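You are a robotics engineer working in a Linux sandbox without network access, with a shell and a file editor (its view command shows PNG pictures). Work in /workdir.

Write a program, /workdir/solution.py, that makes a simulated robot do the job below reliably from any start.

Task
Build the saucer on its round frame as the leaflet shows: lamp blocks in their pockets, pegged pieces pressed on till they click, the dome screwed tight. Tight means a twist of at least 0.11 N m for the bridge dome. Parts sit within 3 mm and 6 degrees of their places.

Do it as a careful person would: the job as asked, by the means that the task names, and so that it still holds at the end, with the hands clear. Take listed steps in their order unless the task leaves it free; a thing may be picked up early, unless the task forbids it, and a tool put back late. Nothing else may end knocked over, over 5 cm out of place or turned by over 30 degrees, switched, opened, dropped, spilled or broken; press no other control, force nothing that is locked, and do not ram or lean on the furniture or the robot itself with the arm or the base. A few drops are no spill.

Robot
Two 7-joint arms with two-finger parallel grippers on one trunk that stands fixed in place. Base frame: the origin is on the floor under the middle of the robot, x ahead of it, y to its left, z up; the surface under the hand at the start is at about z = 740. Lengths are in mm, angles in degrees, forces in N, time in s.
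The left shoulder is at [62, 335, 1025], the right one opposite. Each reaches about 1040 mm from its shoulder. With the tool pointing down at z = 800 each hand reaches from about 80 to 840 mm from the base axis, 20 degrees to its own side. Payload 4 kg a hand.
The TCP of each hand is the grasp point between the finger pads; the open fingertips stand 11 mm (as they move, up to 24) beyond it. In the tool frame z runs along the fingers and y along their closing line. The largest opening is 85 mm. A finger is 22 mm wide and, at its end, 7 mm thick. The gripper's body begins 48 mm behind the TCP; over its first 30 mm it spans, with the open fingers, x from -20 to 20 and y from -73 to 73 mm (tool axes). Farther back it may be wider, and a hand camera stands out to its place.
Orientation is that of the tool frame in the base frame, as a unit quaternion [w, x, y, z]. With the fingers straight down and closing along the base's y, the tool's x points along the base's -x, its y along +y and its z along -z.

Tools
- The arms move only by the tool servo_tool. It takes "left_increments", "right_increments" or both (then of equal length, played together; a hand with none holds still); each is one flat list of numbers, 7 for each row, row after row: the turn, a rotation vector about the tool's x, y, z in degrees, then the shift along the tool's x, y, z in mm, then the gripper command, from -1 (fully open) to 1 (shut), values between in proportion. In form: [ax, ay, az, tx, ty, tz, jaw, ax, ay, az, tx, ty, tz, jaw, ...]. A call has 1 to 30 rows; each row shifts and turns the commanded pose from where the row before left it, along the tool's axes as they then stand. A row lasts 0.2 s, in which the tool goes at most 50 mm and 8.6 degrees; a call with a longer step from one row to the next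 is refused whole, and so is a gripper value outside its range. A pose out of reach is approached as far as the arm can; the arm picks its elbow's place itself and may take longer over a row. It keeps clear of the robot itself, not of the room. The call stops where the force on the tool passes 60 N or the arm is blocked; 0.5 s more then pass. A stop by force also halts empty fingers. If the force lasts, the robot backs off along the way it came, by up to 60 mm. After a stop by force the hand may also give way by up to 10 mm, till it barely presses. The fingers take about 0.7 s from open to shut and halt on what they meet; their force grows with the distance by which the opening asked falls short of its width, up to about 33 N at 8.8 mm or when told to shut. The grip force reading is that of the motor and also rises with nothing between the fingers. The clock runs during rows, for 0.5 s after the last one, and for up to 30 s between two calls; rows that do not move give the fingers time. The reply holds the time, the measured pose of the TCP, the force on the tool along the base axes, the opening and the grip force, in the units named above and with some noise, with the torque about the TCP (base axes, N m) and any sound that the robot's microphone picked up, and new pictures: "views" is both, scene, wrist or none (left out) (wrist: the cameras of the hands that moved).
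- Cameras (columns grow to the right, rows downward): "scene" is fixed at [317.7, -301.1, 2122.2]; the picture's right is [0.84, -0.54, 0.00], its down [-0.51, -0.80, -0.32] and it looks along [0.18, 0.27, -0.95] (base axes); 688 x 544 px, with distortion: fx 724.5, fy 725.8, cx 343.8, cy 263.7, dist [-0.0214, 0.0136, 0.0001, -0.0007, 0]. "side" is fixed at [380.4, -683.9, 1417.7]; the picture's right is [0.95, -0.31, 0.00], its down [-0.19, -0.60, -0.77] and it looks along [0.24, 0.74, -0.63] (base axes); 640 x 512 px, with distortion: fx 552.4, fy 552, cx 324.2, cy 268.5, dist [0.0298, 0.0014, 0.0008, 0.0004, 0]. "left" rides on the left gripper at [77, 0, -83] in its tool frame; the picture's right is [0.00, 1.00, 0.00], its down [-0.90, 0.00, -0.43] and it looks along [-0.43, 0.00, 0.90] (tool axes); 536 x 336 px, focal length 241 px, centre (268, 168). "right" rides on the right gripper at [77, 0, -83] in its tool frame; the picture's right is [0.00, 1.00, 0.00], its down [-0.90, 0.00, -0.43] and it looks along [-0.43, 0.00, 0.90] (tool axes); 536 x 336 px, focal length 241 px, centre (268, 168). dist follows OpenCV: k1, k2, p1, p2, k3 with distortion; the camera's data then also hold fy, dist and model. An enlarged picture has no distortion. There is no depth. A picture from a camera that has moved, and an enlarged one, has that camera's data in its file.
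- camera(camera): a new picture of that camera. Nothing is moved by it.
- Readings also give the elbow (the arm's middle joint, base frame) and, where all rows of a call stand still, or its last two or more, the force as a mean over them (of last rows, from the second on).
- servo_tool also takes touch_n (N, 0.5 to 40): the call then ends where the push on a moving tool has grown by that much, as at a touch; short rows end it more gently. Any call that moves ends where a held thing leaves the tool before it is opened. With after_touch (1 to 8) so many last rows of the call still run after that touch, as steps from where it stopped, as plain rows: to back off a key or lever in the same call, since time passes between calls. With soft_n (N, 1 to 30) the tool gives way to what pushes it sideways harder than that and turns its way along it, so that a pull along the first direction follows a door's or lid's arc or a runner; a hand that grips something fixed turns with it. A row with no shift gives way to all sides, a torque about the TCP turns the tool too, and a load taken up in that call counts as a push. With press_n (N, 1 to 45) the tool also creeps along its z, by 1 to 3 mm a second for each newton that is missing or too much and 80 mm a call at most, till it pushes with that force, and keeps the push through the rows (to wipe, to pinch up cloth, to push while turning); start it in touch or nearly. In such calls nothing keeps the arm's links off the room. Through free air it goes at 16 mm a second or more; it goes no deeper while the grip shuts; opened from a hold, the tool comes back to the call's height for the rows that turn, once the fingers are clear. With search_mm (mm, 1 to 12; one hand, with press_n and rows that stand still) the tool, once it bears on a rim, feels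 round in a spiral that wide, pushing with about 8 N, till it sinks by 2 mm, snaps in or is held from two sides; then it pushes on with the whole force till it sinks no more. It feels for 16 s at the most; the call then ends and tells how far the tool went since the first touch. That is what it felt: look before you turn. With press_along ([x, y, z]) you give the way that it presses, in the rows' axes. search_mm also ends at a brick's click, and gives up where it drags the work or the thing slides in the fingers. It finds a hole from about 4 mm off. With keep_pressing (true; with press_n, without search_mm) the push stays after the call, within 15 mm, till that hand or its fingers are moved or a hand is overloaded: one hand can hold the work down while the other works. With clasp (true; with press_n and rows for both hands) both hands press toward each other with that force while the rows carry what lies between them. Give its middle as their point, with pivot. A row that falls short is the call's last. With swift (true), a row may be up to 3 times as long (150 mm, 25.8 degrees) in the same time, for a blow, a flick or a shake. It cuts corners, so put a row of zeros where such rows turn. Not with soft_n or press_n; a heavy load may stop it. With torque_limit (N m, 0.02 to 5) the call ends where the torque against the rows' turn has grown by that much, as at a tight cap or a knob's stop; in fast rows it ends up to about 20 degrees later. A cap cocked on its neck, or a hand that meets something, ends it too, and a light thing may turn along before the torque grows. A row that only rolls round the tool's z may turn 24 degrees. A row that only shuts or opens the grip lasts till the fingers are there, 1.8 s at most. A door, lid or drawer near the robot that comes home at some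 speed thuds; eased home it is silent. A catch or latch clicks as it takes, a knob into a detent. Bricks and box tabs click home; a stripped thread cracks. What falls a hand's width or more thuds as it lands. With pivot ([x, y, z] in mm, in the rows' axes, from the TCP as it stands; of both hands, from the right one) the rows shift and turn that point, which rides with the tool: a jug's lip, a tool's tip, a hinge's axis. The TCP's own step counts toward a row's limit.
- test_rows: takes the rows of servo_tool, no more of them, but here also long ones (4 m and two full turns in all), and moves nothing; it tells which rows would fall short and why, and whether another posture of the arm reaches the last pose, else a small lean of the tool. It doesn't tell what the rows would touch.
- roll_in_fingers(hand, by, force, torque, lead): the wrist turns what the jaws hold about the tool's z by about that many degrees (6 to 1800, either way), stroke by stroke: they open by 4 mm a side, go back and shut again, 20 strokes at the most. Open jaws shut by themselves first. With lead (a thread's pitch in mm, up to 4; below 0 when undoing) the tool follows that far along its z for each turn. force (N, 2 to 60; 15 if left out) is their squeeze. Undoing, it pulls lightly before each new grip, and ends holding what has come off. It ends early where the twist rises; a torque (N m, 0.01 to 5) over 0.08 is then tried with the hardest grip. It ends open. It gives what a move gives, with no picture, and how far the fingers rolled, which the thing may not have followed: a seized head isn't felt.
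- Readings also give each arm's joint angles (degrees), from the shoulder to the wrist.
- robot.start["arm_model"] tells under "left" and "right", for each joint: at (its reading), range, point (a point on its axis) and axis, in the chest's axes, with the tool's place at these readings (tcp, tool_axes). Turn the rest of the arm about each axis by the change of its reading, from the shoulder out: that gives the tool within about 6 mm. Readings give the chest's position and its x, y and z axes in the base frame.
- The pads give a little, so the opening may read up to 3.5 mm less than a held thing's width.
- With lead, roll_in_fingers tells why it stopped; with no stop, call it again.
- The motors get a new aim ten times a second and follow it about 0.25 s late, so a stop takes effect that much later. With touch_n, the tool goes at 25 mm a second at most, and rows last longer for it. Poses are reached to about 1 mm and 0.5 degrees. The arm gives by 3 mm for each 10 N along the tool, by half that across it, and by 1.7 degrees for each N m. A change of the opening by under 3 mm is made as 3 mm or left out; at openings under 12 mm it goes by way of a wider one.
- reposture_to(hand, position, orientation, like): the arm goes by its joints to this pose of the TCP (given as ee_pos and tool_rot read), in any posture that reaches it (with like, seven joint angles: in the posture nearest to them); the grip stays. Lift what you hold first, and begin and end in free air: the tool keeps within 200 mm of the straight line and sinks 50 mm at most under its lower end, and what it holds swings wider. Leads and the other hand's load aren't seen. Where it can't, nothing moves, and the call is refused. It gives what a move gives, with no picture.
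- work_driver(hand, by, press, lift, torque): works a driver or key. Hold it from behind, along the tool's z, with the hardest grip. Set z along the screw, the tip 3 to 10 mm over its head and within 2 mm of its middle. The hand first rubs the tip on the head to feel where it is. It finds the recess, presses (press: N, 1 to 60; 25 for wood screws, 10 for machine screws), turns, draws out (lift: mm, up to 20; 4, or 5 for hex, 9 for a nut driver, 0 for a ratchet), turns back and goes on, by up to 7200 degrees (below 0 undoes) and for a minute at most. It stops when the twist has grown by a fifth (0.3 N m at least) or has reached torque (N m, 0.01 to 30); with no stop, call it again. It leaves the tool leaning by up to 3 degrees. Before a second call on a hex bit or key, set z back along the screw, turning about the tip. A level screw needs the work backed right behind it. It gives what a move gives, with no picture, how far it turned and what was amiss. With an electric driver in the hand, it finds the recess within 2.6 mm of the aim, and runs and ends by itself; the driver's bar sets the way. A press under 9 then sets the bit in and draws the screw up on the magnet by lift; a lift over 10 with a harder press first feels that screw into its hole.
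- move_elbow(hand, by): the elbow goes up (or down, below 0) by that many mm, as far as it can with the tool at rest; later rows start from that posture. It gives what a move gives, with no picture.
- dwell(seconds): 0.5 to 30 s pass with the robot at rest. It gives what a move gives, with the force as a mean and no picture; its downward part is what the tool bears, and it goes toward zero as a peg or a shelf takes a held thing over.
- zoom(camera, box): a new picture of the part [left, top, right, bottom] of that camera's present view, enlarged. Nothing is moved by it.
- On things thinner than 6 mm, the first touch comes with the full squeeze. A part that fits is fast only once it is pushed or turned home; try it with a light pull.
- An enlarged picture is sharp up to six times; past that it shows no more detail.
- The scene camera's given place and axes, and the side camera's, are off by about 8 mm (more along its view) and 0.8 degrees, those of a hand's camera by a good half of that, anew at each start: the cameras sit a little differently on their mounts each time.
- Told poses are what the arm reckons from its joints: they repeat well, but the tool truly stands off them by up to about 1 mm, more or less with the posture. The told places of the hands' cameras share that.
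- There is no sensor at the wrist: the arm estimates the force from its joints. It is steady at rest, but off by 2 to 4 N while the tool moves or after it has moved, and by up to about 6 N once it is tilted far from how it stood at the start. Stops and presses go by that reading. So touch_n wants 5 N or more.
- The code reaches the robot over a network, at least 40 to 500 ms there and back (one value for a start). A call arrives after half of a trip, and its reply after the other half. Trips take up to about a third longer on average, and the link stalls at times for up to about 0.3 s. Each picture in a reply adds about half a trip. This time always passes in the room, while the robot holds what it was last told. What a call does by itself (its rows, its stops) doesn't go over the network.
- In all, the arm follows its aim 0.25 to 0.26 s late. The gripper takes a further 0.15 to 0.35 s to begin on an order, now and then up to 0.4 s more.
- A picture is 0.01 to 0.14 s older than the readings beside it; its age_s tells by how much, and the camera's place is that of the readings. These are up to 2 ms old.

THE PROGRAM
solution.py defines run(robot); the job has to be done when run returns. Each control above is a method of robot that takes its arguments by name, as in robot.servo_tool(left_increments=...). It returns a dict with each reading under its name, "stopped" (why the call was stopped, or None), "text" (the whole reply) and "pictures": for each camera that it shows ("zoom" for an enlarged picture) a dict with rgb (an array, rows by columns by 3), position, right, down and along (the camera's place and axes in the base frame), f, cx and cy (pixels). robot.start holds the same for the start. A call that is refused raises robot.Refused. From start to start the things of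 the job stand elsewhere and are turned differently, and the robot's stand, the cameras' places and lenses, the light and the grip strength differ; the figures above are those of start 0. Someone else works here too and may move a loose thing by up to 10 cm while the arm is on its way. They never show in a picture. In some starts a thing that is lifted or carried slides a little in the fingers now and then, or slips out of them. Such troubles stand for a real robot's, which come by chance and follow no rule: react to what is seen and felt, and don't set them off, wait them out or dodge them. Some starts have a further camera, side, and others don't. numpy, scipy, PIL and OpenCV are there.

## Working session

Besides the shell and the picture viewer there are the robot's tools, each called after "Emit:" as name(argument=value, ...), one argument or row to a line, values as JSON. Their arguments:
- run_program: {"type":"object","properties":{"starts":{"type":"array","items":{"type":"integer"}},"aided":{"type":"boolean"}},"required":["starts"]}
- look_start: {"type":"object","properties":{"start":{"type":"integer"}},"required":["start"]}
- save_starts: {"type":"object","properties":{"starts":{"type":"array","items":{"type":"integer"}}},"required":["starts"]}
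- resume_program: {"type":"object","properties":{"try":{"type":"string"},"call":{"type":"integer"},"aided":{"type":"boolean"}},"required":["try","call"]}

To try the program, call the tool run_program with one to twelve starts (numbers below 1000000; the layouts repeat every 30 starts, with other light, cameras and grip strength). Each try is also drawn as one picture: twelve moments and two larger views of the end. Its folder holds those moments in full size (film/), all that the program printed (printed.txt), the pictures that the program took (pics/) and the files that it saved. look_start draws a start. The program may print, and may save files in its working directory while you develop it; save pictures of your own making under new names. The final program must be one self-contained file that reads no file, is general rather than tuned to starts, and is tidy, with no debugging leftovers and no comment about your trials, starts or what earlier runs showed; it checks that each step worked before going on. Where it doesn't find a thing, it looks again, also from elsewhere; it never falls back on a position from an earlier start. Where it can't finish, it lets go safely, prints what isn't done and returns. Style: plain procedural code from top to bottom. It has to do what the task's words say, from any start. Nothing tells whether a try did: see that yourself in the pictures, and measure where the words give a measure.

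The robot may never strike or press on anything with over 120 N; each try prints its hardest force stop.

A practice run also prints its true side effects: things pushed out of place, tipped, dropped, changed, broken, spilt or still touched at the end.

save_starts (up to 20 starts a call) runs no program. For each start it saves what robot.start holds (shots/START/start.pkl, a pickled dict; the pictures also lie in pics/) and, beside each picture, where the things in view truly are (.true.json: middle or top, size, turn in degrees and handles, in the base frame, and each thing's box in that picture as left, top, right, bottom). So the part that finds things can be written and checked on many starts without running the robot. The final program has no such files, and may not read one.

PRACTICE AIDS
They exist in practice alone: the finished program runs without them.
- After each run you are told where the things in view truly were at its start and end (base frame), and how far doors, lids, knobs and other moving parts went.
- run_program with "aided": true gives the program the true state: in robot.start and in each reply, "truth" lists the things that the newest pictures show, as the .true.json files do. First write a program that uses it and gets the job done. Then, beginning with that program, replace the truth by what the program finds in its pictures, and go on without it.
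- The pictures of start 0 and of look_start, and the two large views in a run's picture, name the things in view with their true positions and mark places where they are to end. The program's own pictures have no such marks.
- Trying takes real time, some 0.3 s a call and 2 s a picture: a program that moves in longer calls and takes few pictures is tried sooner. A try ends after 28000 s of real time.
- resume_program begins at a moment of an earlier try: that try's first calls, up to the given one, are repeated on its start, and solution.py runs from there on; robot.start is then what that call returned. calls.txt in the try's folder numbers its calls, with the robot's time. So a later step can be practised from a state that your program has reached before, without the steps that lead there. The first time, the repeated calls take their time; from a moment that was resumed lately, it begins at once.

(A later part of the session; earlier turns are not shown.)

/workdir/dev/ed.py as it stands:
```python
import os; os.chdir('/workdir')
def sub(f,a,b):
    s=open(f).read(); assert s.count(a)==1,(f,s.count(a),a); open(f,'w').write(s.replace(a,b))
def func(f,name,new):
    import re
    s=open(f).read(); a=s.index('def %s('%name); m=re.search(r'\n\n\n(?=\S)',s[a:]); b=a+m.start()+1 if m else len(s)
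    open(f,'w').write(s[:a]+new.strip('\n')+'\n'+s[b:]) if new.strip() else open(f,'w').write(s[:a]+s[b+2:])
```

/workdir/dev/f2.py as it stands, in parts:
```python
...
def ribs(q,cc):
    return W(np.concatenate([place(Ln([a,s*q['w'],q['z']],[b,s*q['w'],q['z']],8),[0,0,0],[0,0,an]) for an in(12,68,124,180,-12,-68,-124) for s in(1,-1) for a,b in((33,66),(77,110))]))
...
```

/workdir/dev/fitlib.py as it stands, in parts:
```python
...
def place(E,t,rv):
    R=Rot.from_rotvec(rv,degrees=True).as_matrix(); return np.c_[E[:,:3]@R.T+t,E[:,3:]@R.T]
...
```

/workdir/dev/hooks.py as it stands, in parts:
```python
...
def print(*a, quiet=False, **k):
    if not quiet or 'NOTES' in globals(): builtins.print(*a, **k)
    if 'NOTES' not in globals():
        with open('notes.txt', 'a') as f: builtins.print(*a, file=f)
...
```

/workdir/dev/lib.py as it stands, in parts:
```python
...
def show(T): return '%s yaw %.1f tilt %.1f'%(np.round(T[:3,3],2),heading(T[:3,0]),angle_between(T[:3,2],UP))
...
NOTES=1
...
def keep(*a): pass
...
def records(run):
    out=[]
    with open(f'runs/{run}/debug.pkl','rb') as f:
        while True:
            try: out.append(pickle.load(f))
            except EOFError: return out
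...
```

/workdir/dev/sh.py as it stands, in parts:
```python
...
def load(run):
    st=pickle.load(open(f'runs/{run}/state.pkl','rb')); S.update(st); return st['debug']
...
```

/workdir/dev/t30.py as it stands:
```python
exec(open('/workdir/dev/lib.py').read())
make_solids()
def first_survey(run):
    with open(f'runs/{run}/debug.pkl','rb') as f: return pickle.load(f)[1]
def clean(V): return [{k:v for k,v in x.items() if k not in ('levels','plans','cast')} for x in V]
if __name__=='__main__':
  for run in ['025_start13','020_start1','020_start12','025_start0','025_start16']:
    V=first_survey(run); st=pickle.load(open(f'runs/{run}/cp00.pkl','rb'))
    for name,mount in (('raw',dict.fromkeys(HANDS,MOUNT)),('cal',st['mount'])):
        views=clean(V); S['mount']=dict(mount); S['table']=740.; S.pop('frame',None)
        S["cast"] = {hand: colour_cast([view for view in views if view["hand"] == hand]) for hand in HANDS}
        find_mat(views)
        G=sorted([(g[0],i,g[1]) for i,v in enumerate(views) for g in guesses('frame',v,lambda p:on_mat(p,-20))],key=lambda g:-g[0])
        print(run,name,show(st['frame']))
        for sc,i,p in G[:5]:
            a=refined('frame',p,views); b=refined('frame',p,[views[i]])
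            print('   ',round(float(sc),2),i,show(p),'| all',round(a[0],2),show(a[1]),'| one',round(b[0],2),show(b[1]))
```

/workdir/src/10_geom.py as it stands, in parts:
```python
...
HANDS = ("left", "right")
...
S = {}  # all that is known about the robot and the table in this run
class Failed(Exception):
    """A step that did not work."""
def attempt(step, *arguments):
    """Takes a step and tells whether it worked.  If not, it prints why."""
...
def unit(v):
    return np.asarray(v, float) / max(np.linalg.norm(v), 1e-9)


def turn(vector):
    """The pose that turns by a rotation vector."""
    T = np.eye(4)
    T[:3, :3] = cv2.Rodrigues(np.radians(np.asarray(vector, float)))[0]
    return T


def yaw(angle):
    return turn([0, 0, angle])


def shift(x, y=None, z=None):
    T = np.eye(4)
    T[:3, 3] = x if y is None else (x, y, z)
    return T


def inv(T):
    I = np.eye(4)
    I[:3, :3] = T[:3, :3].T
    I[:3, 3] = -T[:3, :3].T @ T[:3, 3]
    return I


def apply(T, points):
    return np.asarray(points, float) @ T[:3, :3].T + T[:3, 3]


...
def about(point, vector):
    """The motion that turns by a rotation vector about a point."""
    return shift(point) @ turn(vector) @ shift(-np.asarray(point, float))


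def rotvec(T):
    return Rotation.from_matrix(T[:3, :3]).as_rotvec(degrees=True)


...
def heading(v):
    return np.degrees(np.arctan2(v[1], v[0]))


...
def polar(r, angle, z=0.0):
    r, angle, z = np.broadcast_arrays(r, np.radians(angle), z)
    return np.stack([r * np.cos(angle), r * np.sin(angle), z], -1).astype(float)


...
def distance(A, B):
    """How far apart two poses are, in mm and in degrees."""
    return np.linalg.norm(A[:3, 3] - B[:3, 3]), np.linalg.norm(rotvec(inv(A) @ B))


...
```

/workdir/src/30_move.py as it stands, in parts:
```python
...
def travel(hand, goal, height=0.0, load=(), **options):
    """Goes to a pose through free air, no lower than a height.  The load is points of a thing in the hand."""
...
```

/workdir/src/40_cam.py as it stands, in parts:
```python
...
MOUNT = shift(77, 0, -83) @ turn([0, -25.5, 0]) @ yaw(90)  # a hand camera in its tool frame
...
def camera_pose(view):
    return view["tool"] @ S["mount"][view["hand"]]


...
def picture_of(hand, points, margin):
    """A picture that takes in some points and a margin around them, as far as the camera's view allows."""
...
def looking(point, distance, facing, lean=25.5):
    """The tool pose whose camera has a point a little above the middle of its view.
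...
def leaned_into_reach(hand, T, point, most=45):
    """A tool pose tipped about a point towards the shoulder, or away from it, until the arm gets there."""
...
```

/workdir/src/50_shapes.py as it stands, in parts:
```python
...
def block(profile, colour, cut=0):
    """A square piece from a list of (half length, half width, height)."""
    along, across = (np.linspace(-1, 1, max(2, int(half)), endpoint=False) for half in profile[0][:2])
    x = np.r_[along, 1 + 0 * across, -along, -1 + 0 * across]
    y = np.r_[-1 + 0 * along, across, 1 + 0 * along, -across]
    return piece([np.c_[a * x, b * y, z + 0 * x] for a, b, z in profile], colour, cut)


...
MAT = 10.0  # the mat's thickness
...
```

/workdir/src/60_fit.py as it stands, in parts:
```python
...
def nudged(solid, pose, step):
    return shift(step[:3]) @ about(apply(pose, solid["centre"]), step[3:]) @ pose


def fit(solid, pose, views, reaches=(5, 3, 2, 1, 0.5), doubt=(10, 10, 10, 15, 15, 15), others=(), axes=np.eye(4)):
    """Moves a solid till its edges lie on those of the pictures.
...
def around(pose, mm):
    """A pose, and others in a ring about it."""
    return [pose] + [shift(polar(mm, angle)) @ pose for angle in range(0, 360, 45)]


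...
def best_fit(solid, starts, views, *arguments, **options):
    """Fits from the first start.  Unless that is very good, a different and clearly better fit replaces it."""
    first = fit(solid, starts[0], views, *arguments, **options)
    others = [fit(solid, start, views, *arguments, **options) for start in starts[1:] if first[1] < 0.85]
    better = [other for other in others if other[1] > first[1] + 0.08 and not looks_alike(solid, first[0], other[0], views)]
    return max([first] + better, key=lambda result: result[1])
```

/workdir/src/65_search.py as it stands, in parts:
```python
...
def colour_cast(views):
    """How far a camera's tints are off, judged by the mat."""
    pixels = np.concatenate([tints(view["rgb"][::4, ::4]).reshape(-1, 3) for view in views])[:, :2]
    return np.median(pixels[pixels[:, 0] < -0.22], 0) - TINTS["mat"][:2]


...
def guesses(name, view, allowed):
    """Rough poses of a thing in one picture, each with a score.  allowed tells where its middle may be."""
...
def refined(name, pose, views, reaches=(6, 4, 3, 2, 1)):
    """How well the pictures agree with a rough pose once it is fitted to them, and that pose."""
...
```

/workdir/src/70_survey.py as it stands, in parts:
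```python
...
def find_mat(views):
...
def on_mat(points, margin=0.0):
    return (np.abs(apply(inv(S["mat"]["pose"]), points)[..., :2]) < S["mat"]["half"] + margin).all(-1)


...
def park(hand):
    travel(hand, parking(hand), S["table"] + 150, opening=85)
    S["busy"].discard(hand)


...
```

```bash
cd /workdir && cat > /tmp/e.py <<'E'
exec(open('/workdir/dev/ed.py').read())
f='src/70_survey.py'
func(f,'calibrate','''
def adjust_mount(hand, views):
    """Corrects a camera's mount and the frame's pose together, so that all pictures show the frame in one place."""
    solid, rows, misses = S["solids"]["frame"], [], []
    for view in views:
        camera = camera_pose(view)
        starts = around(S["frame"], 9) + [shift(far * camera[:3, 2]) @ S["frame"] for far in (-14, 14)]
        pose, met, information = best_fit(solid, starts, [view], (7, 5, 3, 2, 1, 0.5), (10, 10, 10, 1, 1, 2))
        if met < 0.6:
            continue
        centre = apply(pose, solid["centre"])
        lever = np.radians(np.cross(camera[:3, :3].T, centre - camera[:3, 3]).T)
        J = np.block([[camera[:3, :3], lever, -np.eye(3), np.zeros((3, 3))],
                      [np.zeros((3, 3)), camera[:3, :3], np.zeros((3, 3)), -np.eye(3)]])
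        noise = np.linalg.inv(information) + np.diag([0.2, 0.2, 0.2, 0.05, 0.05, 0.05]) ** 2
        weigh = np.linalg.cholesky(np.linalg.inv(noise)).T
        rows.append(weigh @ J)
        misses.append(weigh @ np.r_[apply(S["frame"], solid["centre"]) - centre, rotvec(S["frame"] @ inv(pose))])
    count = len(rows)
    rows.append(np.diag(1 / np.array([5, 5, 7, 0.5, 0.5, 0.5, 20, 20, 3, 0.1, 0.1, 5])))
    step = np.linalg.lstsq(np.concatenate(rows), np.concatenate(misses + [np.zeros(12)]), rcond=None)[0]
    note(hand, count, step, (np.concatenate(rows) @ step - np.concatenate(misses + [np.zeros(12)])).std())  # dev
    S["mount"][hand] = S["mount"][hand] @ shift(step[:3]) @ turn(step[3:6])
    S["frame"] = nudged(solid, S["frame"], step[6:])
    return count


def calibrate(hand):
    """Finds how a hand's camera sits on its mount, from pictures of the frame taken from several sides."""
    aim, views = S["frame"][:3, 3] + 35 * unit((S["arms"][hand]["shoulder"] - S["frame"][:3, 3]) * [1, 1, 0]), []
    for facing, lean, roll, far in ((180, 25.5, 0, 250), (180, -5, 0, 215), (100, 0, 0, 215), (100, 30, 0, 235),
                                    (180, 10, 22, 225), (180, 10, -22, 225), (260, 30, 0, 235), (260, 0, 0, 215)):
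        travel(hand, leaned_into_reach(hand, about(aim, [roll, 0, 0]) @ looking(aim, far, facing, lean), aim), rest=3)
        views.append(picture_of(hand, [aim], 85))
        keep("calib", views[-1])  # dev
    park(hand)
    adjust_mount(hand, views)
    if adjust_mount(hand, views) < 4:
        raise Failed("the frame could not be measured")
''')
func(f,'find_frame','''
def find_frame(views):
    """Fits each guess to its own picture, as the cameras may not be measured yet.  It may be off by some ribs."""
    solid, found = S["solids"]["frame"], []
    rough = [(*guess, view) for view in views for guess in guesses("frame", view, lambda points: on_mat(points, -20))]
    for _, pose, view in sorted(rough, key=lambda guess: -guess[0])[:4]:
        starts = [shift(far * unit(pose[:3, 3] - camera_pose(view)[:3, 3])) @ pose for far in (0, -15, 15)]
        pose = max((fit(solid, start, [view], (10, 7, 5, 3, 2, 1), (10, 10, 15, 0.5, 0.5, 5)) for start in starts),
                   key=lambda result: result[1])[0]
        found += [refined("frame", pose @ yaw(56 * ribs), [view], (3, 2, 1)) for ribs in range(-3, 4)]
    score, pose = max(found, key=lambda entry: entry[0], default=(0, None))
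    if score < 0.5:
        raise Failed("the frame was not found")
    note("found frame", score, pose[:3, 3], heading(pose[:3, 0]), max([0] + [f[0] for f in found if distance(f[1], pose)[1] > 20]))  # dev
    S["frame"] = shift(*pose[:2, 3], S["table"] + MAT) @ yaw(heading(pose[:3, 0]))
''')
E
python3 /tmp/e.py; cat > dev/t31.py <<'E'
exec(open('/workdir/dev/t30.py').read().split("if __name__")[0])
rng=np.random.default_rng(int(sys.argv[1]))
for run in sys.argv[2:]:
    R=records(run); V=R[0][1]; st=pickle.load(open(f'runs/{run}/cp00.pkl','rb'))
    C=[r[1] for r in R if r[0]=='calib'][:16]
    for name in ('raw','bad','bad'):
        mount=dict.fromkeys(HANDS,MOUNT) if name=='raw' else {h:st['mount'][h]@shift(*polar(8,rng.uniform(0,360))[:2],rng.choice([-17,17]))@turn(0.7*unit(rng.normal(size=3))) for h in HANDS}
        views=clean(V); S['mount']=dict(mount); S['table']=740.; S.pop('frame',None)
        print(run,name,show(st['frame'])); t=time.process_time()
        S["cast"] = {hand: colour_cast([view for view in views if view["hand"] == hand]) for hand in HANDS}
        find_mat(views)
        if not attempt(find_frame,views): continue
        t1=time.process_time(); NOTES=1
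        old=note; note=lambda *a: None
        for h in HANDS:
            cv=clean([v for v in C if v['hand']==h]); n=[adjust_mount(h,cv) for _ in range(2)]
            D=inv(st['mount'][h])@S['mount'][h]; print('     ',h,n,D[:3,3],rotvec(D),show(S['frame']),round(t1-t,1),round(time.process_time()-t1,1))
        note=old
E
(OMP_NUM_THREADS=1 python3 dev/t31.py 0 025_start13 025_start16 025_start11 020_start12 > /tmp/a.txt &  OMP_NUM_THREADS=1 python3 dev/t31.py 1 025_start0 025_start15 025_start20 020_start1 > /tmp/b.txt; wait); cat /tmp/a.txt /tmp/b.txt
```

```text
025_start13 raw [669.97  10.6  749.12] yaw 0.3 tilt 0.2
    found frame 0.85 [672.19, 11.94, 734.52] 0.1 0.6
      left [8, 8] [-0.26  0.01 -0.03] [ 0.    0.07 -0.02] [670.58   9.98 750.51] yaw 0.3 tilt 0.2 4.6 10.2
      right [5, 8] [-0.16 -0.07 -0.06] [-0.01  0.02 -0.02] [669.88  10.62 749.1 ] yaw 0.4 tilt 0.2 4.6 18.6
025_start13 bad [669.97  10.6  749.12] yaw 0.3 tilt 0.2
    found frame 0.85 [675.7, 2.99, 765.49] 0.68 0.6
      left [2, 8] [-0.27  0.05 -0.05] [ 0.01  0.09 -0.18] [670.63  10.07 750.51] yaw 0.5 tilt 0.1 4.6 16.7
      right [8, 8] [-0.15 -0.07 -0.06] [-0.01  0.02 -0.04] [669.88  10.63 749.09] yaw 0.4 tilt 0.2 4.6 29.3
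025_start13 bad [669.97  10.6  749.12] yaw 0.3 tilt 0.2
    found frame 0.84 [671.96, 13.47, 732.92] 0.51 0.6
      left [8, 8] [-0.19  0.01 -0.04] [-0.    0.05 -0.02] [670.58   9.98 750.51] yaw 0.3 tilt 0.1 4.5 14.9
      right [3, 8] [-0.09 -0.15 -0.07] [-0.03  0.01 -0.06] [669.88  10.63 749.1 ] yaw 0.4 tilt 0.1 4.5 25.9
025_start16 raw [620.66 -90.09 749.15] yaw 0.9 tilt 0.4
    found frame 0.86 [621.35, -91.09, 742.78] 0.28 0.64
      left [8, 8] [-0.11 -0.09  0.01] [-0.02  0.03 -0.04] [621.29 -90.15 750.44] yaw 0.1 tilt 0.2 4.6 2.0
      right [8, 8] [-0.3   0.1  -0.01] [ 0.02  0.08 -0.06] [620.64 -90.04 749.17] yaw 1.0 tilt 0.5 4.6 4.0
025_start16 bad [620.66 -90.09 749.15] yaw 0.9 tilt 0.4
    found frame 0.86 [628.18, -83.57, 766.94] 1.28 0.64
      left [1, 6] [-0.07 -0.24  0.01] [-0.05  0.01 -0.11] [621.37 -90.06 750.45] yaw 0.2 tilt 0.1 5.2 19.8
      right [7, 8] [-0.2   0.11 -0.02] [ 0.02  0.06 -0.06] [620.64 -90.05 749.17] yaw 1.0 tilt 0.5 5.2 32.4
025_start16 bad [620.66 -90.09 749.15] yaw 0.9 tilt 0.4
    found frame 0.86 [618.02, -97.64, 732.66] 0.47 0.63
      left [5, 8] [-0.   -0.07  0.01] [-0.02  0.01 -0.04] [621.29 -90.15 750.44] yaw 0.1 tilt 0.1 4.7 8.2
      right [4, 8] [-0.13  0.12  0.  ] [ 0.03  0.04 -0.07] [620.64 -90.04 749.17] yaw 1.0 tilt 0.5 4.7 19.0
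025_start11 raw [569.35   9.32 748.95] yaw -0.0 tilt 0.1
    found frame 0.85 [572.72, 8.74, 756.7] -0.1 0.62
      left [8, 8] [ 0.01 -0.1   0.  ] [-0.03  0.   -0.03] [568.15   9.32 750.72] yaw 0.1 tilt 0.1 5.2 1.9
      right [8, 8] [-0.16 -0.19  0.01] [-0.05  0.05 -0.05] [569.34   9.35 748.91] yaw 0.0 tilt 0.1 5.2 6.3
025_start11 bad [569.35   9.32 748.95] yaw -0.0 tilt 0.1
    found frame 0.85 [570.98, 15.04, 736.19] 0.53 0.62
      left [4, 8] [-0.03 -0.03  0.  ] [-0.01  0.01 -0.05] [568.15   9.33 750.74] yaw 0.1 tilt 0.1 5.5 6.6
      right [7, 8] [-0.19 -0.14  0.02] [-0.04  0.05 -0.03] [569.34   9.33 748.9 ] yaw 0.0 tilt 0.1 5.5 17.5
025_start11 bad [569.35   9.32 748.95] yaw -0.0 tilt 0.1
    found frame 0.85 [575.65, -0.41, 770.31] -0.19 0.62
      left [5, 8] [-0.   -0.09  0.01] [-0.02  0.   -0.03] [568.15   9.32 750.72] yaw 0.1 tilt 0.1 5.0 7.4
      right [8, 8] [-0.14 -0.49  0.01] [-0.13  0.04 -0.04] [569.33   9.35 748.82] yaw 0.0 tilt 0.1 5.0 16.9
020_start12 raw [520.31  60.26 749.53] yaw 0.0 tilt 0.0
    found frame 0.85 [518.58, 58.59, 757.6] 0.13 0.62
      left [8, 8] [-0.07  0.1  -0.01] [ 0.02  0.02 -0.02] [520.42  59.61 750.67] yaw -0.0 tilt 0.1 4.5 1.8
      right [8, 8] [0.09 0.01 0.05] [ 0.   -0.03  0.05] [520.33  60.23 749.51] yaw 0.0 tilt 0.0 4.5 3.5
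020_start12 bad [520.31  60.26 749.53] yaw 0.0 tilt 0.0
    found frame 0.85 [519.56, 54.31, 767.77] -0.52 0.62
      left [7, 8] [-0.08  0.14 -0.02] [ 0.03  0.03 -0.07] [520.44  59.64 750.67] yaw 0.0 tilt 0.1 4.4 9.8
      right [8, 8] [0.13 0.01 0.05] [ 0.   -0.04  0.06] [520.33  60.22 749.51] yaw -0.0 tilt 0.0 4.4 20.4
020_start12 bad [520.31  60.26 749.53] yaw 0.0 tilt 0.0
    found frame 0.85 [510.87, 65.12, 765.09] -0.14 0.62
      left [3, 8] [-0.06  0.13 -0.01] [ 0.03  0.01 -0.01] [520.42  59.6  750.67] yaw -0.0 tilt 0.1 4.5 10.5
      right [6, 8] [ 0.1  -0.02  0.05] [-0.   -0.03  0.06] [520.33  60.22 749.5 ] yaw -0.0 tilt 0.1 4.5 21.3
025_start0 raw [669.45  60.69 749.59] yaw 0.1 tilt 0.1
    found frame 0.87 [671.26, 60.49, 744.41] -0.22 0.6
      left [8, 8] [-0.08 -0.22  0.01] [-0.05  0.02 -0.04] [670.86  60.93 750.83] yaw 0.0 tilt 0.0 4.4 9.6
      right [8, 8] [-0.04  0.01 -0.01] [ 0.    0.01 -0.02] [669.44  60.7  749.6 ] yaw 0.1 tilt 0.1 4.4 11.7
025_start0 bad [669.45  60.69 749.59] yaw 0.1 tilt 0.1
    found frame 0.87 [663.91, 64.86, 729.32] -0.25 0.6
      left [3, 8] [-0.04 -0.19  0.01] [-0.05  0.01  0.04] [670.84  60.89 750.83] yaw -0.1 tilt 0.0 4.3 15.3
      right [5, 8] [-0.06 -0.02 -0.02] [-0.01  0.02 -0.06] [669.43  60.72 749.61] yaw 0.1 tilt 0.1 4.3 27.5
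025_start0 bad [669.45  60.69 749.59] yaw 0.1 tilt 0.1
    found frame 0.87 [664.35, 63.16, 731.42] 0.35 0.6
      left [3, 8] [-0.06 -0.17  0.02] [-0.04  0.02 -0.05] [670.86  60.93 750.83] yaw 0.0 tilt 0.0 4.5 15.3
      right [8, 8] [-0.04  0.02 -0.01] [ 0.    0.01 -0.04] [669.43  60.71 749.6 ] yaw 0.1 tilt 0.1 4.5 26.9
025_start15 raw [670.75  59.71 749.45] yaw 0.1 tilt 0.0
    found frame 0.84 [671.82, 59.38, 746.2] 0.06 0.63
      left [8, 8] [-0.05 -0.05 -0.02] [-0.01  0.01 -0.01] [669.85  59.86 751.25] yaw 0.3 tilt 0.0 4.1 2.1
      right [8, 8] [-0.03 -0.1   0.01] [-0.02  0.    0.04] [670.78  59.69 749.42] yaw 0.0 tilt 0.0 4.1 4.1
025_start15 bad [670.75  59.71 749.45] yaw 0.1 tilt 0.0
    found frame 0.84 [660.83, 58.07, 733.69] -0.47 0.63
      left [7, 8] [-0.04 -0.06 -0.02] [-0.02  0.01  0.  ] [669.85  59.85 751.25] yaw 0.2 tilt 0.0 4.9 7.2
      right [8, 8] [-0.01 -0.07  0.01] [-0.02 -0.    0.04] [670.77  59.69 749.42] yaw 0.0 tilt 0.1 4.9 16.2
025_start15 bad [670.75  59.71 749.45] yaw 0.1 tilt 0.0
    found frame 0.84 [663.98, 56.35, 736.06] 0.53 0.63
      left [5, 8] [-0.07 -0.05 -0.02] [-0.01  0.02 -0.03] [669.86  59.87 751.25] yaw 0.3 tilt 0.0 4.4 9.0
      right [7, 8] [-0.05 -0.08  0.02] [-0.02  0.01  0.06] [670.78  59.68 749.41] yaw 0.0 tilt 0.0 4.4 20.8
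025_start20 raw [519.13  60.52 749.44] yaw 0.1 tilt 0.1
    found frame 0.85 [521.47, 57.33, 745.18] -0.35 0.63
      left [8, 8] [ 0.17  0.03 -0.01] [ 0.   -0.03 -0.05] [519.26  61.32 750.06] yaw -0.1 tilt 0.2 5.2 1.9
      right [8, 8] [0.03 0.02 0.01] [ 0.01 -0.01  0.03] [519.15  60.51 749.43] yaw 0.0 tilt 0.1 5.2 6.1
025_start20 bad [519.13  60.52 749.44] yaw 0.1 tilt 0.1
    found frame 0.85 [522.86, 69.97, 733.17] 0.58 0.63
      left [4, 8] [ 0.1  -0.   -0.02] [-0.   -0.01 -0.07] [519.27  61.34 750.06] yaw -0.1 tilt 0.1 4.8 8.5
      right [6, 8] [ 0.08  0.   -0.02] [ 0.   -0.02 -0.01] [519.14  60.52 749.46] yaw 0.1 tilt 0.1 4.8 21.2
025_start20 bad [519.13  60.52 749.44] yaw 0.1 tilt 0.1
    found frame 0.85 [515.58, 66.3, 733.47] -0.64 0.63
      left [5, 8] [ 0.14  0.01 -0.02] [ 0.   -0.03 -0.03] [519.26  61.31 750.06] yaw -0.1 tilt 0.1 5.0 11.0
      right [3, 8] [ 0.   -0.04  0.  ] [-0.01  0.   -0.02] [519.13  60.53 749.42] yaw 0.1 tilt 0.1 5.0 22.6
020_start1 raw [619.92  10.3  749.19] yaw 0.1 tilt 0.0
    found frame 0.85 [621.73, 7.68, 754.37] 0.26 0.64
      left [8, 8] [ 0.01  0.11 -0.04] [ 0.02 -0.   -0.01] [620.53  10.04 750.26] yaw -0.0 tilt 0.1 4.4 7.3
      right [8, 8] [-0.03 -0.02  0.01] [-0.    0.01 -0.  ] [619.93  10.3  749.17] yaw 0.1 tilt 0.0 4.4 9.1
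020_start1 bad [619.92  10.3  749.19] yaw 0.1 tilt 0.0
    found frame 0.85 [609.31, 12.41, 731.18] 0.78 0.64
      left [4, 8] [-0.05  0.14 -0.03] [ 0.03  0.02 -0.05] [620.54  10.06 750.26] yaw 0.0 tilt 0.1 4.3 11.2
      right [6, 8] [-0.02 -0.    0.02] [ 0.    0.01 -0.04] [619.92  10.32 749.17] yaw 0.1 tilt 0.0 4.3 21.1
020_start1 bad [619.92  10.3  749.19] yaw 0.1 tilt 0.0
    found frame 0.85 [621.9, -1.31, 763.51] 0.26 0.64
      left [4, 8] [-0.    0.09 -0.03] [ 0.02 -0.    0.  ] [620.53  10.03 750.25] yaw -0.0 tilt 0.1 4.6 10.1
      right [7, 8] [-0.07 -0.02  0.02] [-0.    0.02 -0.01] [619.92  10.3  749.17] yaw 0.1 tilt 0.0 4.6 20.6
```

```bash
cd /workdir && ls && cat mk.sh && wc -l src/*.py && ls runs | tail -12
```

```text
dev
mk.sh
pics
runs
shots
solution.py
src
start0
v
#!/bin/bash
cd /workdir
if [ "$1" = final ]; then cat src/*.py | grep -v '# dev$' > solution.py; else cat src/*.py dev/hooks.py $@ > solution.py; fi
python3 -c "import ast;ast.parse(open('solution.py').read())" && wc -l solution.py
   117 src/10_geom.py
   116 src/20_arm.py
   165 src/30_move.py
    56 src/40_cam.py
   259 src/50_shapes.py
    31 src/55_gripper.py
   156 src/60_fit.py
   268 src/65_search.py
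   353 src/70_survey.py
   273 src/75_plan.py
   208 src/80_handle.py
   286 src/85_build.py
  2288 total
023_start24
024_start16
024_start2
024_start4
025_start0
025_start11
025_start13
025_start15
025_start16
025_start18
025_start20
025_start24
```

```bash
cd /workdir && cat src/10_geom.py src/20_arm.py src/30_move.py
```

```text
"""Builds the saucer model on its frame, in the order of the leaflet.

Every part is found and measured with the hand cameras by fitting its edges.  Poses are 4 x 4
matrices in the base frame; lengths are in mm, angles in degrees.
"""
import functools
import itertools

import cv2
import numpy as np
from scipy import ndimage
from scipy.spatial import cKDTree
from scipy.spatial.transform import Rotation

HANDS = ("left", "right")
UP = np.array([0.0, 0.0, 1.0])
S = {}  # all that is known about the robot and the table in this run


class Failed(Exception):
    """A step that did not work."""


def attempt(step, *arguments):
    """Takes a step and tells whether it worked.  If not, it prints why."""
    try:
        step(*arguments)
    except Failed as trouble:
        print(trouble)
        return False
    return True


# ---------------------------------------------------------------- poses

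def unit(v):
    return np.asarray(v, float) / max(np.linalg.norm(v), 1e-9)


def turn(vector):
    """The pose that turns by a rotation vector."""
    T = np.eye(4)
    T[:3, :3] = cv2.Rodrigues(np.radians(np.asarray(vector, float)))[0]
    return T


def yaw(angle):
    return turn([0, 0, angle])


def shift(x, y=None, z=None):
    T = np.eye(4)
    T[:3, 3] = x if y is None else (x, y, z)
    return T


def inv(T):
    I = np.eye(4)
    I[:3, :3] = T[:3, :3].T
    I[:3, 3] = -T[:3, :3].T @ T[:3, 3]
    return I


def apply(T, points):
    return np.asarray(points, float) @ T[:3, :3].T + T[:3, 3]


def placed(T, position):
    """The orientation of T at another position."""
    T = T.copy()
    T[:3, 3] = position
    return T


def about(point, vector):
    """The motion that turns by a rotation vector about a point."""
    return shift(point) @ turn(vector) @ shift(-np.asarray(point, float))


def rotvec(T):
    return Rotation.from_matrix(T[:3, :3]).as_rotvec(degrees=True)


def angle_between(a, b):
    return np.degrees(np.arctan2(np.linalg.norm(np.cross(a, b)), np.dot(a, b)))


def tilt(T):
    """How far the z axis of a pose leans from the vertical."""
    return angle_between(T[:3, 2], UP)


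def heading(v):
    return np.degrees(np.arctan2(v[1], v[0]))


def wrap(angle, period=360):
    return (angle + period / 2) % period - period / 2


def polar(r, angle, z=0.0):
    r, angle, z = np.broadcast_arrays(r, np.radians(angle), z)
    return np.stack([r * np.cos(angle), r * np.sin(angle), z], -1).astype(float)


def blend(A, B, share):
    """The pose that lies a share of the way from A to B."""
    return placed(A @ turn(share * rotvec(inv(A) @ B)), A[:3, 3] + share * (B[:3, 3] - A[:3, 3]))


def distance(A, B):
    """How far apart two poses are, in mm and in degrees."""
    return np.linalg.norm(A[:3, 3] - B[:3, 3]), np.linalg.norm(rotvec(inv(A) @ B))


DOWN = turn([0, 180, 0])  # fingers down, camera towards the robot


# ---------------------------------------------------------------- arm model

LEAN = 6  # how far the elbows are kept leaning outwards


def joints(hand):
    return np.array(S["reply"][hand + "_joint angles"], float)


def forward(hand, q):
    """The tool pose at joint angles q, with a point on each joint and its axis."""
    model = S["arms"][hand]
    T, points, axes = S["chest"], [], []
    for point, axis, angle in zip(model["point"], model["axis"], q - model["at"]):
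        points.append(T[:3, :3] @ point + T[:3, 3])
        axes.append(T[:3, :3] @ axis)
        step = turn(axis * angle)
        step[:3, 3] = point - step[:3, :3] @ point
        T = T @ step
    return T @ model["tool"], np.array(points), np.array(axes)


def elbow_lean(hand, q):
    """How far the elbow leans outwards from the top of its circle."""
    points = forward(hand, q)[1]
    along = unit(points[5] - points[1])
    top = unit(UP - along * along[2])
    out = np.cross(top, along) * (1 if hand == "left" else -1)
    return np.degrees(np.arctan2((points[3] - points[1]) @ out, (points[3] - points[1]) @ top))


def joint_step(hand, q, goal, lean=None):
    """One least-squares step of the joints towards a pose, and the miss before it."""
    T, points, axes = forward(hand, q)
    error = np.r_[(goal[:3, 3] - T[:3, 3]) / 1000, np.radians(rotvec(goal @ inv(T)))]
    J = np.r_[np.cross(axes, (T[:3, 3] - points) / 1000).T, axes.T]
    step = np.degrees(J.T @ np.linalg.solve(J @ J.T + 1e-5 * np.eye(6), error))
    if lean is not None:
        free = np.linalg.svd(J)[2][-1]
        now = elbow_lean(hand, q)
        rate = elbow_lean(hand, q + free) - now
        step = step + free * np.clip((lean - now) * rate / (rate ** 2 + 0.02), -15, 15)
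    return q + step * min(1, 25 / max(np.abs(step).max(), 1e-9)), np.linalg.norm(error)


def joint_room(hand, q):
    """The smallest distance of a joint from the end of its range."""
    low, high = S["arms"][hand]["range"].T
    return min((q - low).min(), (high - q).min(), q[3] - 8)


def within_reach(hand, T, spare=0):
    arm = S["arms"][hand]
    span = np.linalg.norm(T[..., :3, 3] - arm["hand_length"] * T[..., :3, 2] - arm["shoulder"], axis=-1)
    return (265 < span) & (span < arm["length"] - 5 - spare)


def posture(hand, T):
    """Joint angles with the elbow up that put the tool at T, or None."""
    if not within_reach(hand, T):
        return None
    arm = S["arms"][hand]
    wrist = T[:3, 3] - arm["hand_length"] * T[:3, 2]
    q = np.array([0.0, 35, 0, 75, 0, 65, 0])
    side = forward(hand, q)[2][0, 2]
    q[0] = side * heading(wrist - arm["shoulder"])
    now, _, axes = forward(hand, q)
    q[6] = rotvec(T @ inv(now)) @ axes[6]
    for _ in range(25):
        before = q
        q, miss = joint_step(hand, q, T, LEAN)
        if miss < 1e-3 and np.abs(q - before).max() < 0.5:
            q[6] = wrap(q[6])
            return q
    return None


def follow(hand, q, poses, lean=LEAN):
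    """The joint angles after the tool has gone through the poses, and the least room on the way.

    Without a lean, the elbow wanders as it does when the arm is left to itself.
    """
    room, start = joint_room(hand, q), forward(hand, q)[0]
    for goal in poses:
        mm, degrees = distance(start, goal)
        count = int(max(mm / 60, degrees / 20)) + 1
        for share in np.arange(1, count + 1) / count:
            T = blend(start, goal, share)
            if not within_reach(hand, T):
                return q, -90.0
            for _ in range(4):
                q, miss = joint_step(hand, q, T, lean)
                if miss < 0.01:
                    break
            room = min(room, joint_room(hand, q))
        start = goal
    return q, room


def read_arms(start):
    S["chest"] = shift(start["chest position"])
    S["chest"][:3, :3] = np.array(start["chest axes"]).T
    S["arms"] = {}
    for hand in HANDS:
        told = start["arm_model"][hand]
        arm = {key: np.array(told[key], float) for key in ("at", "range", "point")}
        arm["axis"] = np.array([unit(axis) for axis in told["axis"]])
        arm["tool"] = shift(told["tcp"])
        arm["tool"][:3, :3] = Rotation.from_matrix(np.array(told["tool_axes"]).T).as_matrix()
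        shoulder, elbow, wrist = arm["point"][[1, 3, 5]]
        arm["shoulder"] = apply(S["chest"], shoulder)
        arm["length"] = np.linalg.norm(elbow - shoulder) + np.linalg.norm(wrist - elbow)
        arm["hand_length"] = np.linalg.norm(told["tcp"] - wrist)
        S["arms"][hand] = arm


# ---------------------------------------------------------------- moving

def tool(hand):
    """The measured pose of a hand's TCP."""
    w, x, y, z = S["reply"][hand + "_tool_rot"]
    T = shift(S["reply"][hand + "_ee_pos"])
    T[:3, :3] = Rotation.from_quat([x, y, z, w]).as_matrix()
    return T


def gap(hand):
    return S["reply"][hand + "_finger_gap"]


def force(hand):
    return np.array(S["reply"][hand + "_ft_force"], float)


def call(name, **arguments):
    """Runs a control of the robot and keeps its readings."""
    try:
        reply = getattr(S["robot"], name)(**arguments)
    except S["robot"].Refused as refusal:
        raise Failed(f"{name} was refused: {refusal}")
    S["reply"] = {**S["reply"], **reply}
    sounds = [line for line in reply["text"].splitlines() if line.startswith("heard")]
    S["heard"] += sounds
    S["popped"] |= any("pop" in sound for sound in sounds)
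    log(name, arguments, reply)  # dev
    return reply


def send(hand, rows, **options):
    """Plays rows of (turn, shift) with the present opening.  Returns the last reply."""
    jaw = float(np.clip(1 - S["opening"][hand] / 42.5, -1, 1))
    for first in range(0, len(rows), 30):
        flat = [float(v) for row in rows[first:first + 30] for v in (*row, jaw)]
        reply = call("servo_tool", **{hand + "_increments": flat}, views="none", **options)
        if reply["stopped"]:
            break
    return reply


def still(count):
    return [np.zeros(6)] * count


def move(hand, poses, step=45.0, rest=0, opening=None, **options):
    """Takes the tool straight through the poses.  Tells whether it got to the last one."""
    if opening is not None:
        S["opening"][hand] = opening
    rows, start = [], S["aim"][hand]
    for goal in poses:
        mm, degrees = distance(start, goal)
        if mm < 0.01 and degrees < 0.01:
            continue
        count = int(max(mm / step, degrees / min(8.0, step / 3))) + 1
        stops = [blend(start, goal, i / count) for i in range(count + 1)]
        rows += [np.r_[rotvec(D), D[:3, 3]] for D in (inv(a) @ b for a, b in zip(stops, stops[1:]))]
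        start = goal
    reply = send(hand, rows + still(rest) or still(1), **options)
    mm, degrees = distance(tool(hand), start)
    arrived = not reply["stopped"] and mm < 4 and degrees < 2
    S["aim"][hand] = start if arrived else tool(hand)
    return arrived


def routes(start, goal):
    """The two ways round from one tool pose to another, each as a list of poses."""
    lean_a, lean_b = (turn(unit(np.cross(-UP, T[:3, 2])) * angle_between(-UP, T[:3, 2])) for T in (start, goal))
    from_yaw, to_yaw = (heading((inv(L) @ T)[:3, 0]) for L, T in ((lean_a, start), (lean_b, goal)))
    short = wrap(to_yaw - from_yaw)
    for angle in (short, short - np.copysign(360, short)):
        count = int(abs(angle) / 60) + 1
        yield [placed(blend(lean_a, lean_b, s) @ yaw(s * angle) @ inv(lean_a) @ start,
                      start[:3, 3] + s * (goal[:3, 3] - start[:3, 3]))
               for s in np.arange(1, count + 1) / count]


def best_route(hand, q, start, goal):
    """The route that keeps the joints in their ranges: its poses, the last joint angles, the room."""
    best = None
    for poses in routes(start, goal):
        end, room = follow(hand, q, poses)
        if best is None or room > best[2] + 1:
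            best = poses, end, room
        if room > 12:
            break
    return best


def raise_elbow(hand):
    """Brings the elbow back towards the top of its circle where it has wandered off."""
    points, lean = forward(hand, joints(hand))[1], elbow_lean(hand, joints(hand))
    along = unit(points[5] - points[1])
    radius = np.linalg.norm(np.cross(points[3] - points[1], along)) * np.hypot(*along[:2])
    rise = radius * (np.cos(np.radians(LEAN)) - np.cos(np.radians(lean)))
    if abs(lean) > 18 and rise > 4:
        call("move_elbow", hand=hand, by=float(rise))


def swing(hand, poses, rest=0, **options):
    """Takes the tool through many poses, in stretches between which the elbow is brought back up."""
    while poses:
        raise_elbow(hand)
        q, count = joints(hand), 0
        while count < len(poses) and (count < 4 or count > len(poses) - 3 or abs(elbow_lean(hand, q)) < 26):
            q = follow(hand, q, poses[count:count + 1], None)[0]
            count += 1
        stretch, poses = poses[:count], poses[count:]
        if not move(hand, stretch, rest=0 if poses else rest, **options) and S["reply"]["stopped"]:
            raise Failed("the arm was stopped on its way")


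def over_things(poses, points):
    """A path in short steps, each raised till some points that ride with the tool pass over all that is known."""
    path = poses[:1]
    for start, goal in zip(poses, poses[1:]):
        mm, degrees = distance(start, goal)
        count = int(max(mm / 22, degrees / 7.5)) + 1
        path += [blend(start, goal, (i + 1) / count) for i in range(count)]
    known, ground = obstacles(), np.full((400, 400), S["table"])
    np.maximum.at(ground, tuple(np.clip(known[:, :2].T // 5 + [[0], [200]], 0, 399).astype(int)), known[:, 2])
    ground = ndimage.maximum_filter(ground, 7)
    heights = []
    for T in path:
        x, y, z = apply(T, points).T
        under = ground[tuple(np.clip([x // 5, y // 5 + 200], 0, 399).astype(int))]
        heights.append(T[2, 3] + max((under + 12 - z).max(), 0))
    return [placed(T, [*T[:2, 3], z]) for T, z in zip(path, ndimage.maximum_filter1d(heights, 3))]


def travel(hand, goal, height=0.0, load=(), **options):
    """Goes to a pose through free air, no lower than a height.  The load is points of a thing in the hand."""
    start = S["aim"][hand]
    lifted = [placed(T, [*T[:2, 3], max(T[2, 3], height)]) for T in (start, goal)]
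    q = follow(hand, joints(hand), lifted[:1])[0]
    poses, _, room = best_route(hand, q, *lifted)
    if room < 2 and posture(hand, lifted[1]) is not None and reposture(hand, goal):
        poses, lifted[0] = lifted[1:], S["aim"][hand]
    opening = max(gap(hand), options.get("opening", 0))
    poses = over_things(lifted[:1] + poses, np.concatenate([hand_points(opening), np.reshape(load, (-1, 3))]))
    swing(hand, poses + [goal], **options)


def reposture(hand, goal):
    """Swings the arm by its joints to its usual posture, well above a pose."""
    here = S["aim"][hand]
    move(hand, [placed(here, [*here[:2, 3], max(here[2, 3], S["table"] + 200)])])
    above = placed(goal, [*goal[:2, 3], max(goal[2, 3], S["table"] + 200)])
    for _ in range(8):
        q = posture(hand, above)
        if q is not None:
            x, y, z, w = Rotation.from_matrix(above[:3, :3]).as_quat()
            try:
                call("reposture_to", hand=hand, position=above[:3, 3].tolist(),
                     orientation=[float(w), float(x), float(y), float(z)], like=np.clip(q, -174, 174).tolist())
            except Failed:
                return False
            S["aim"][hand] = tool(hand)
            return True
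        above = shift(-15 * unit(above[:3, 3] - S["arms"][hand]["shoulder"])) @ above
    return False
```

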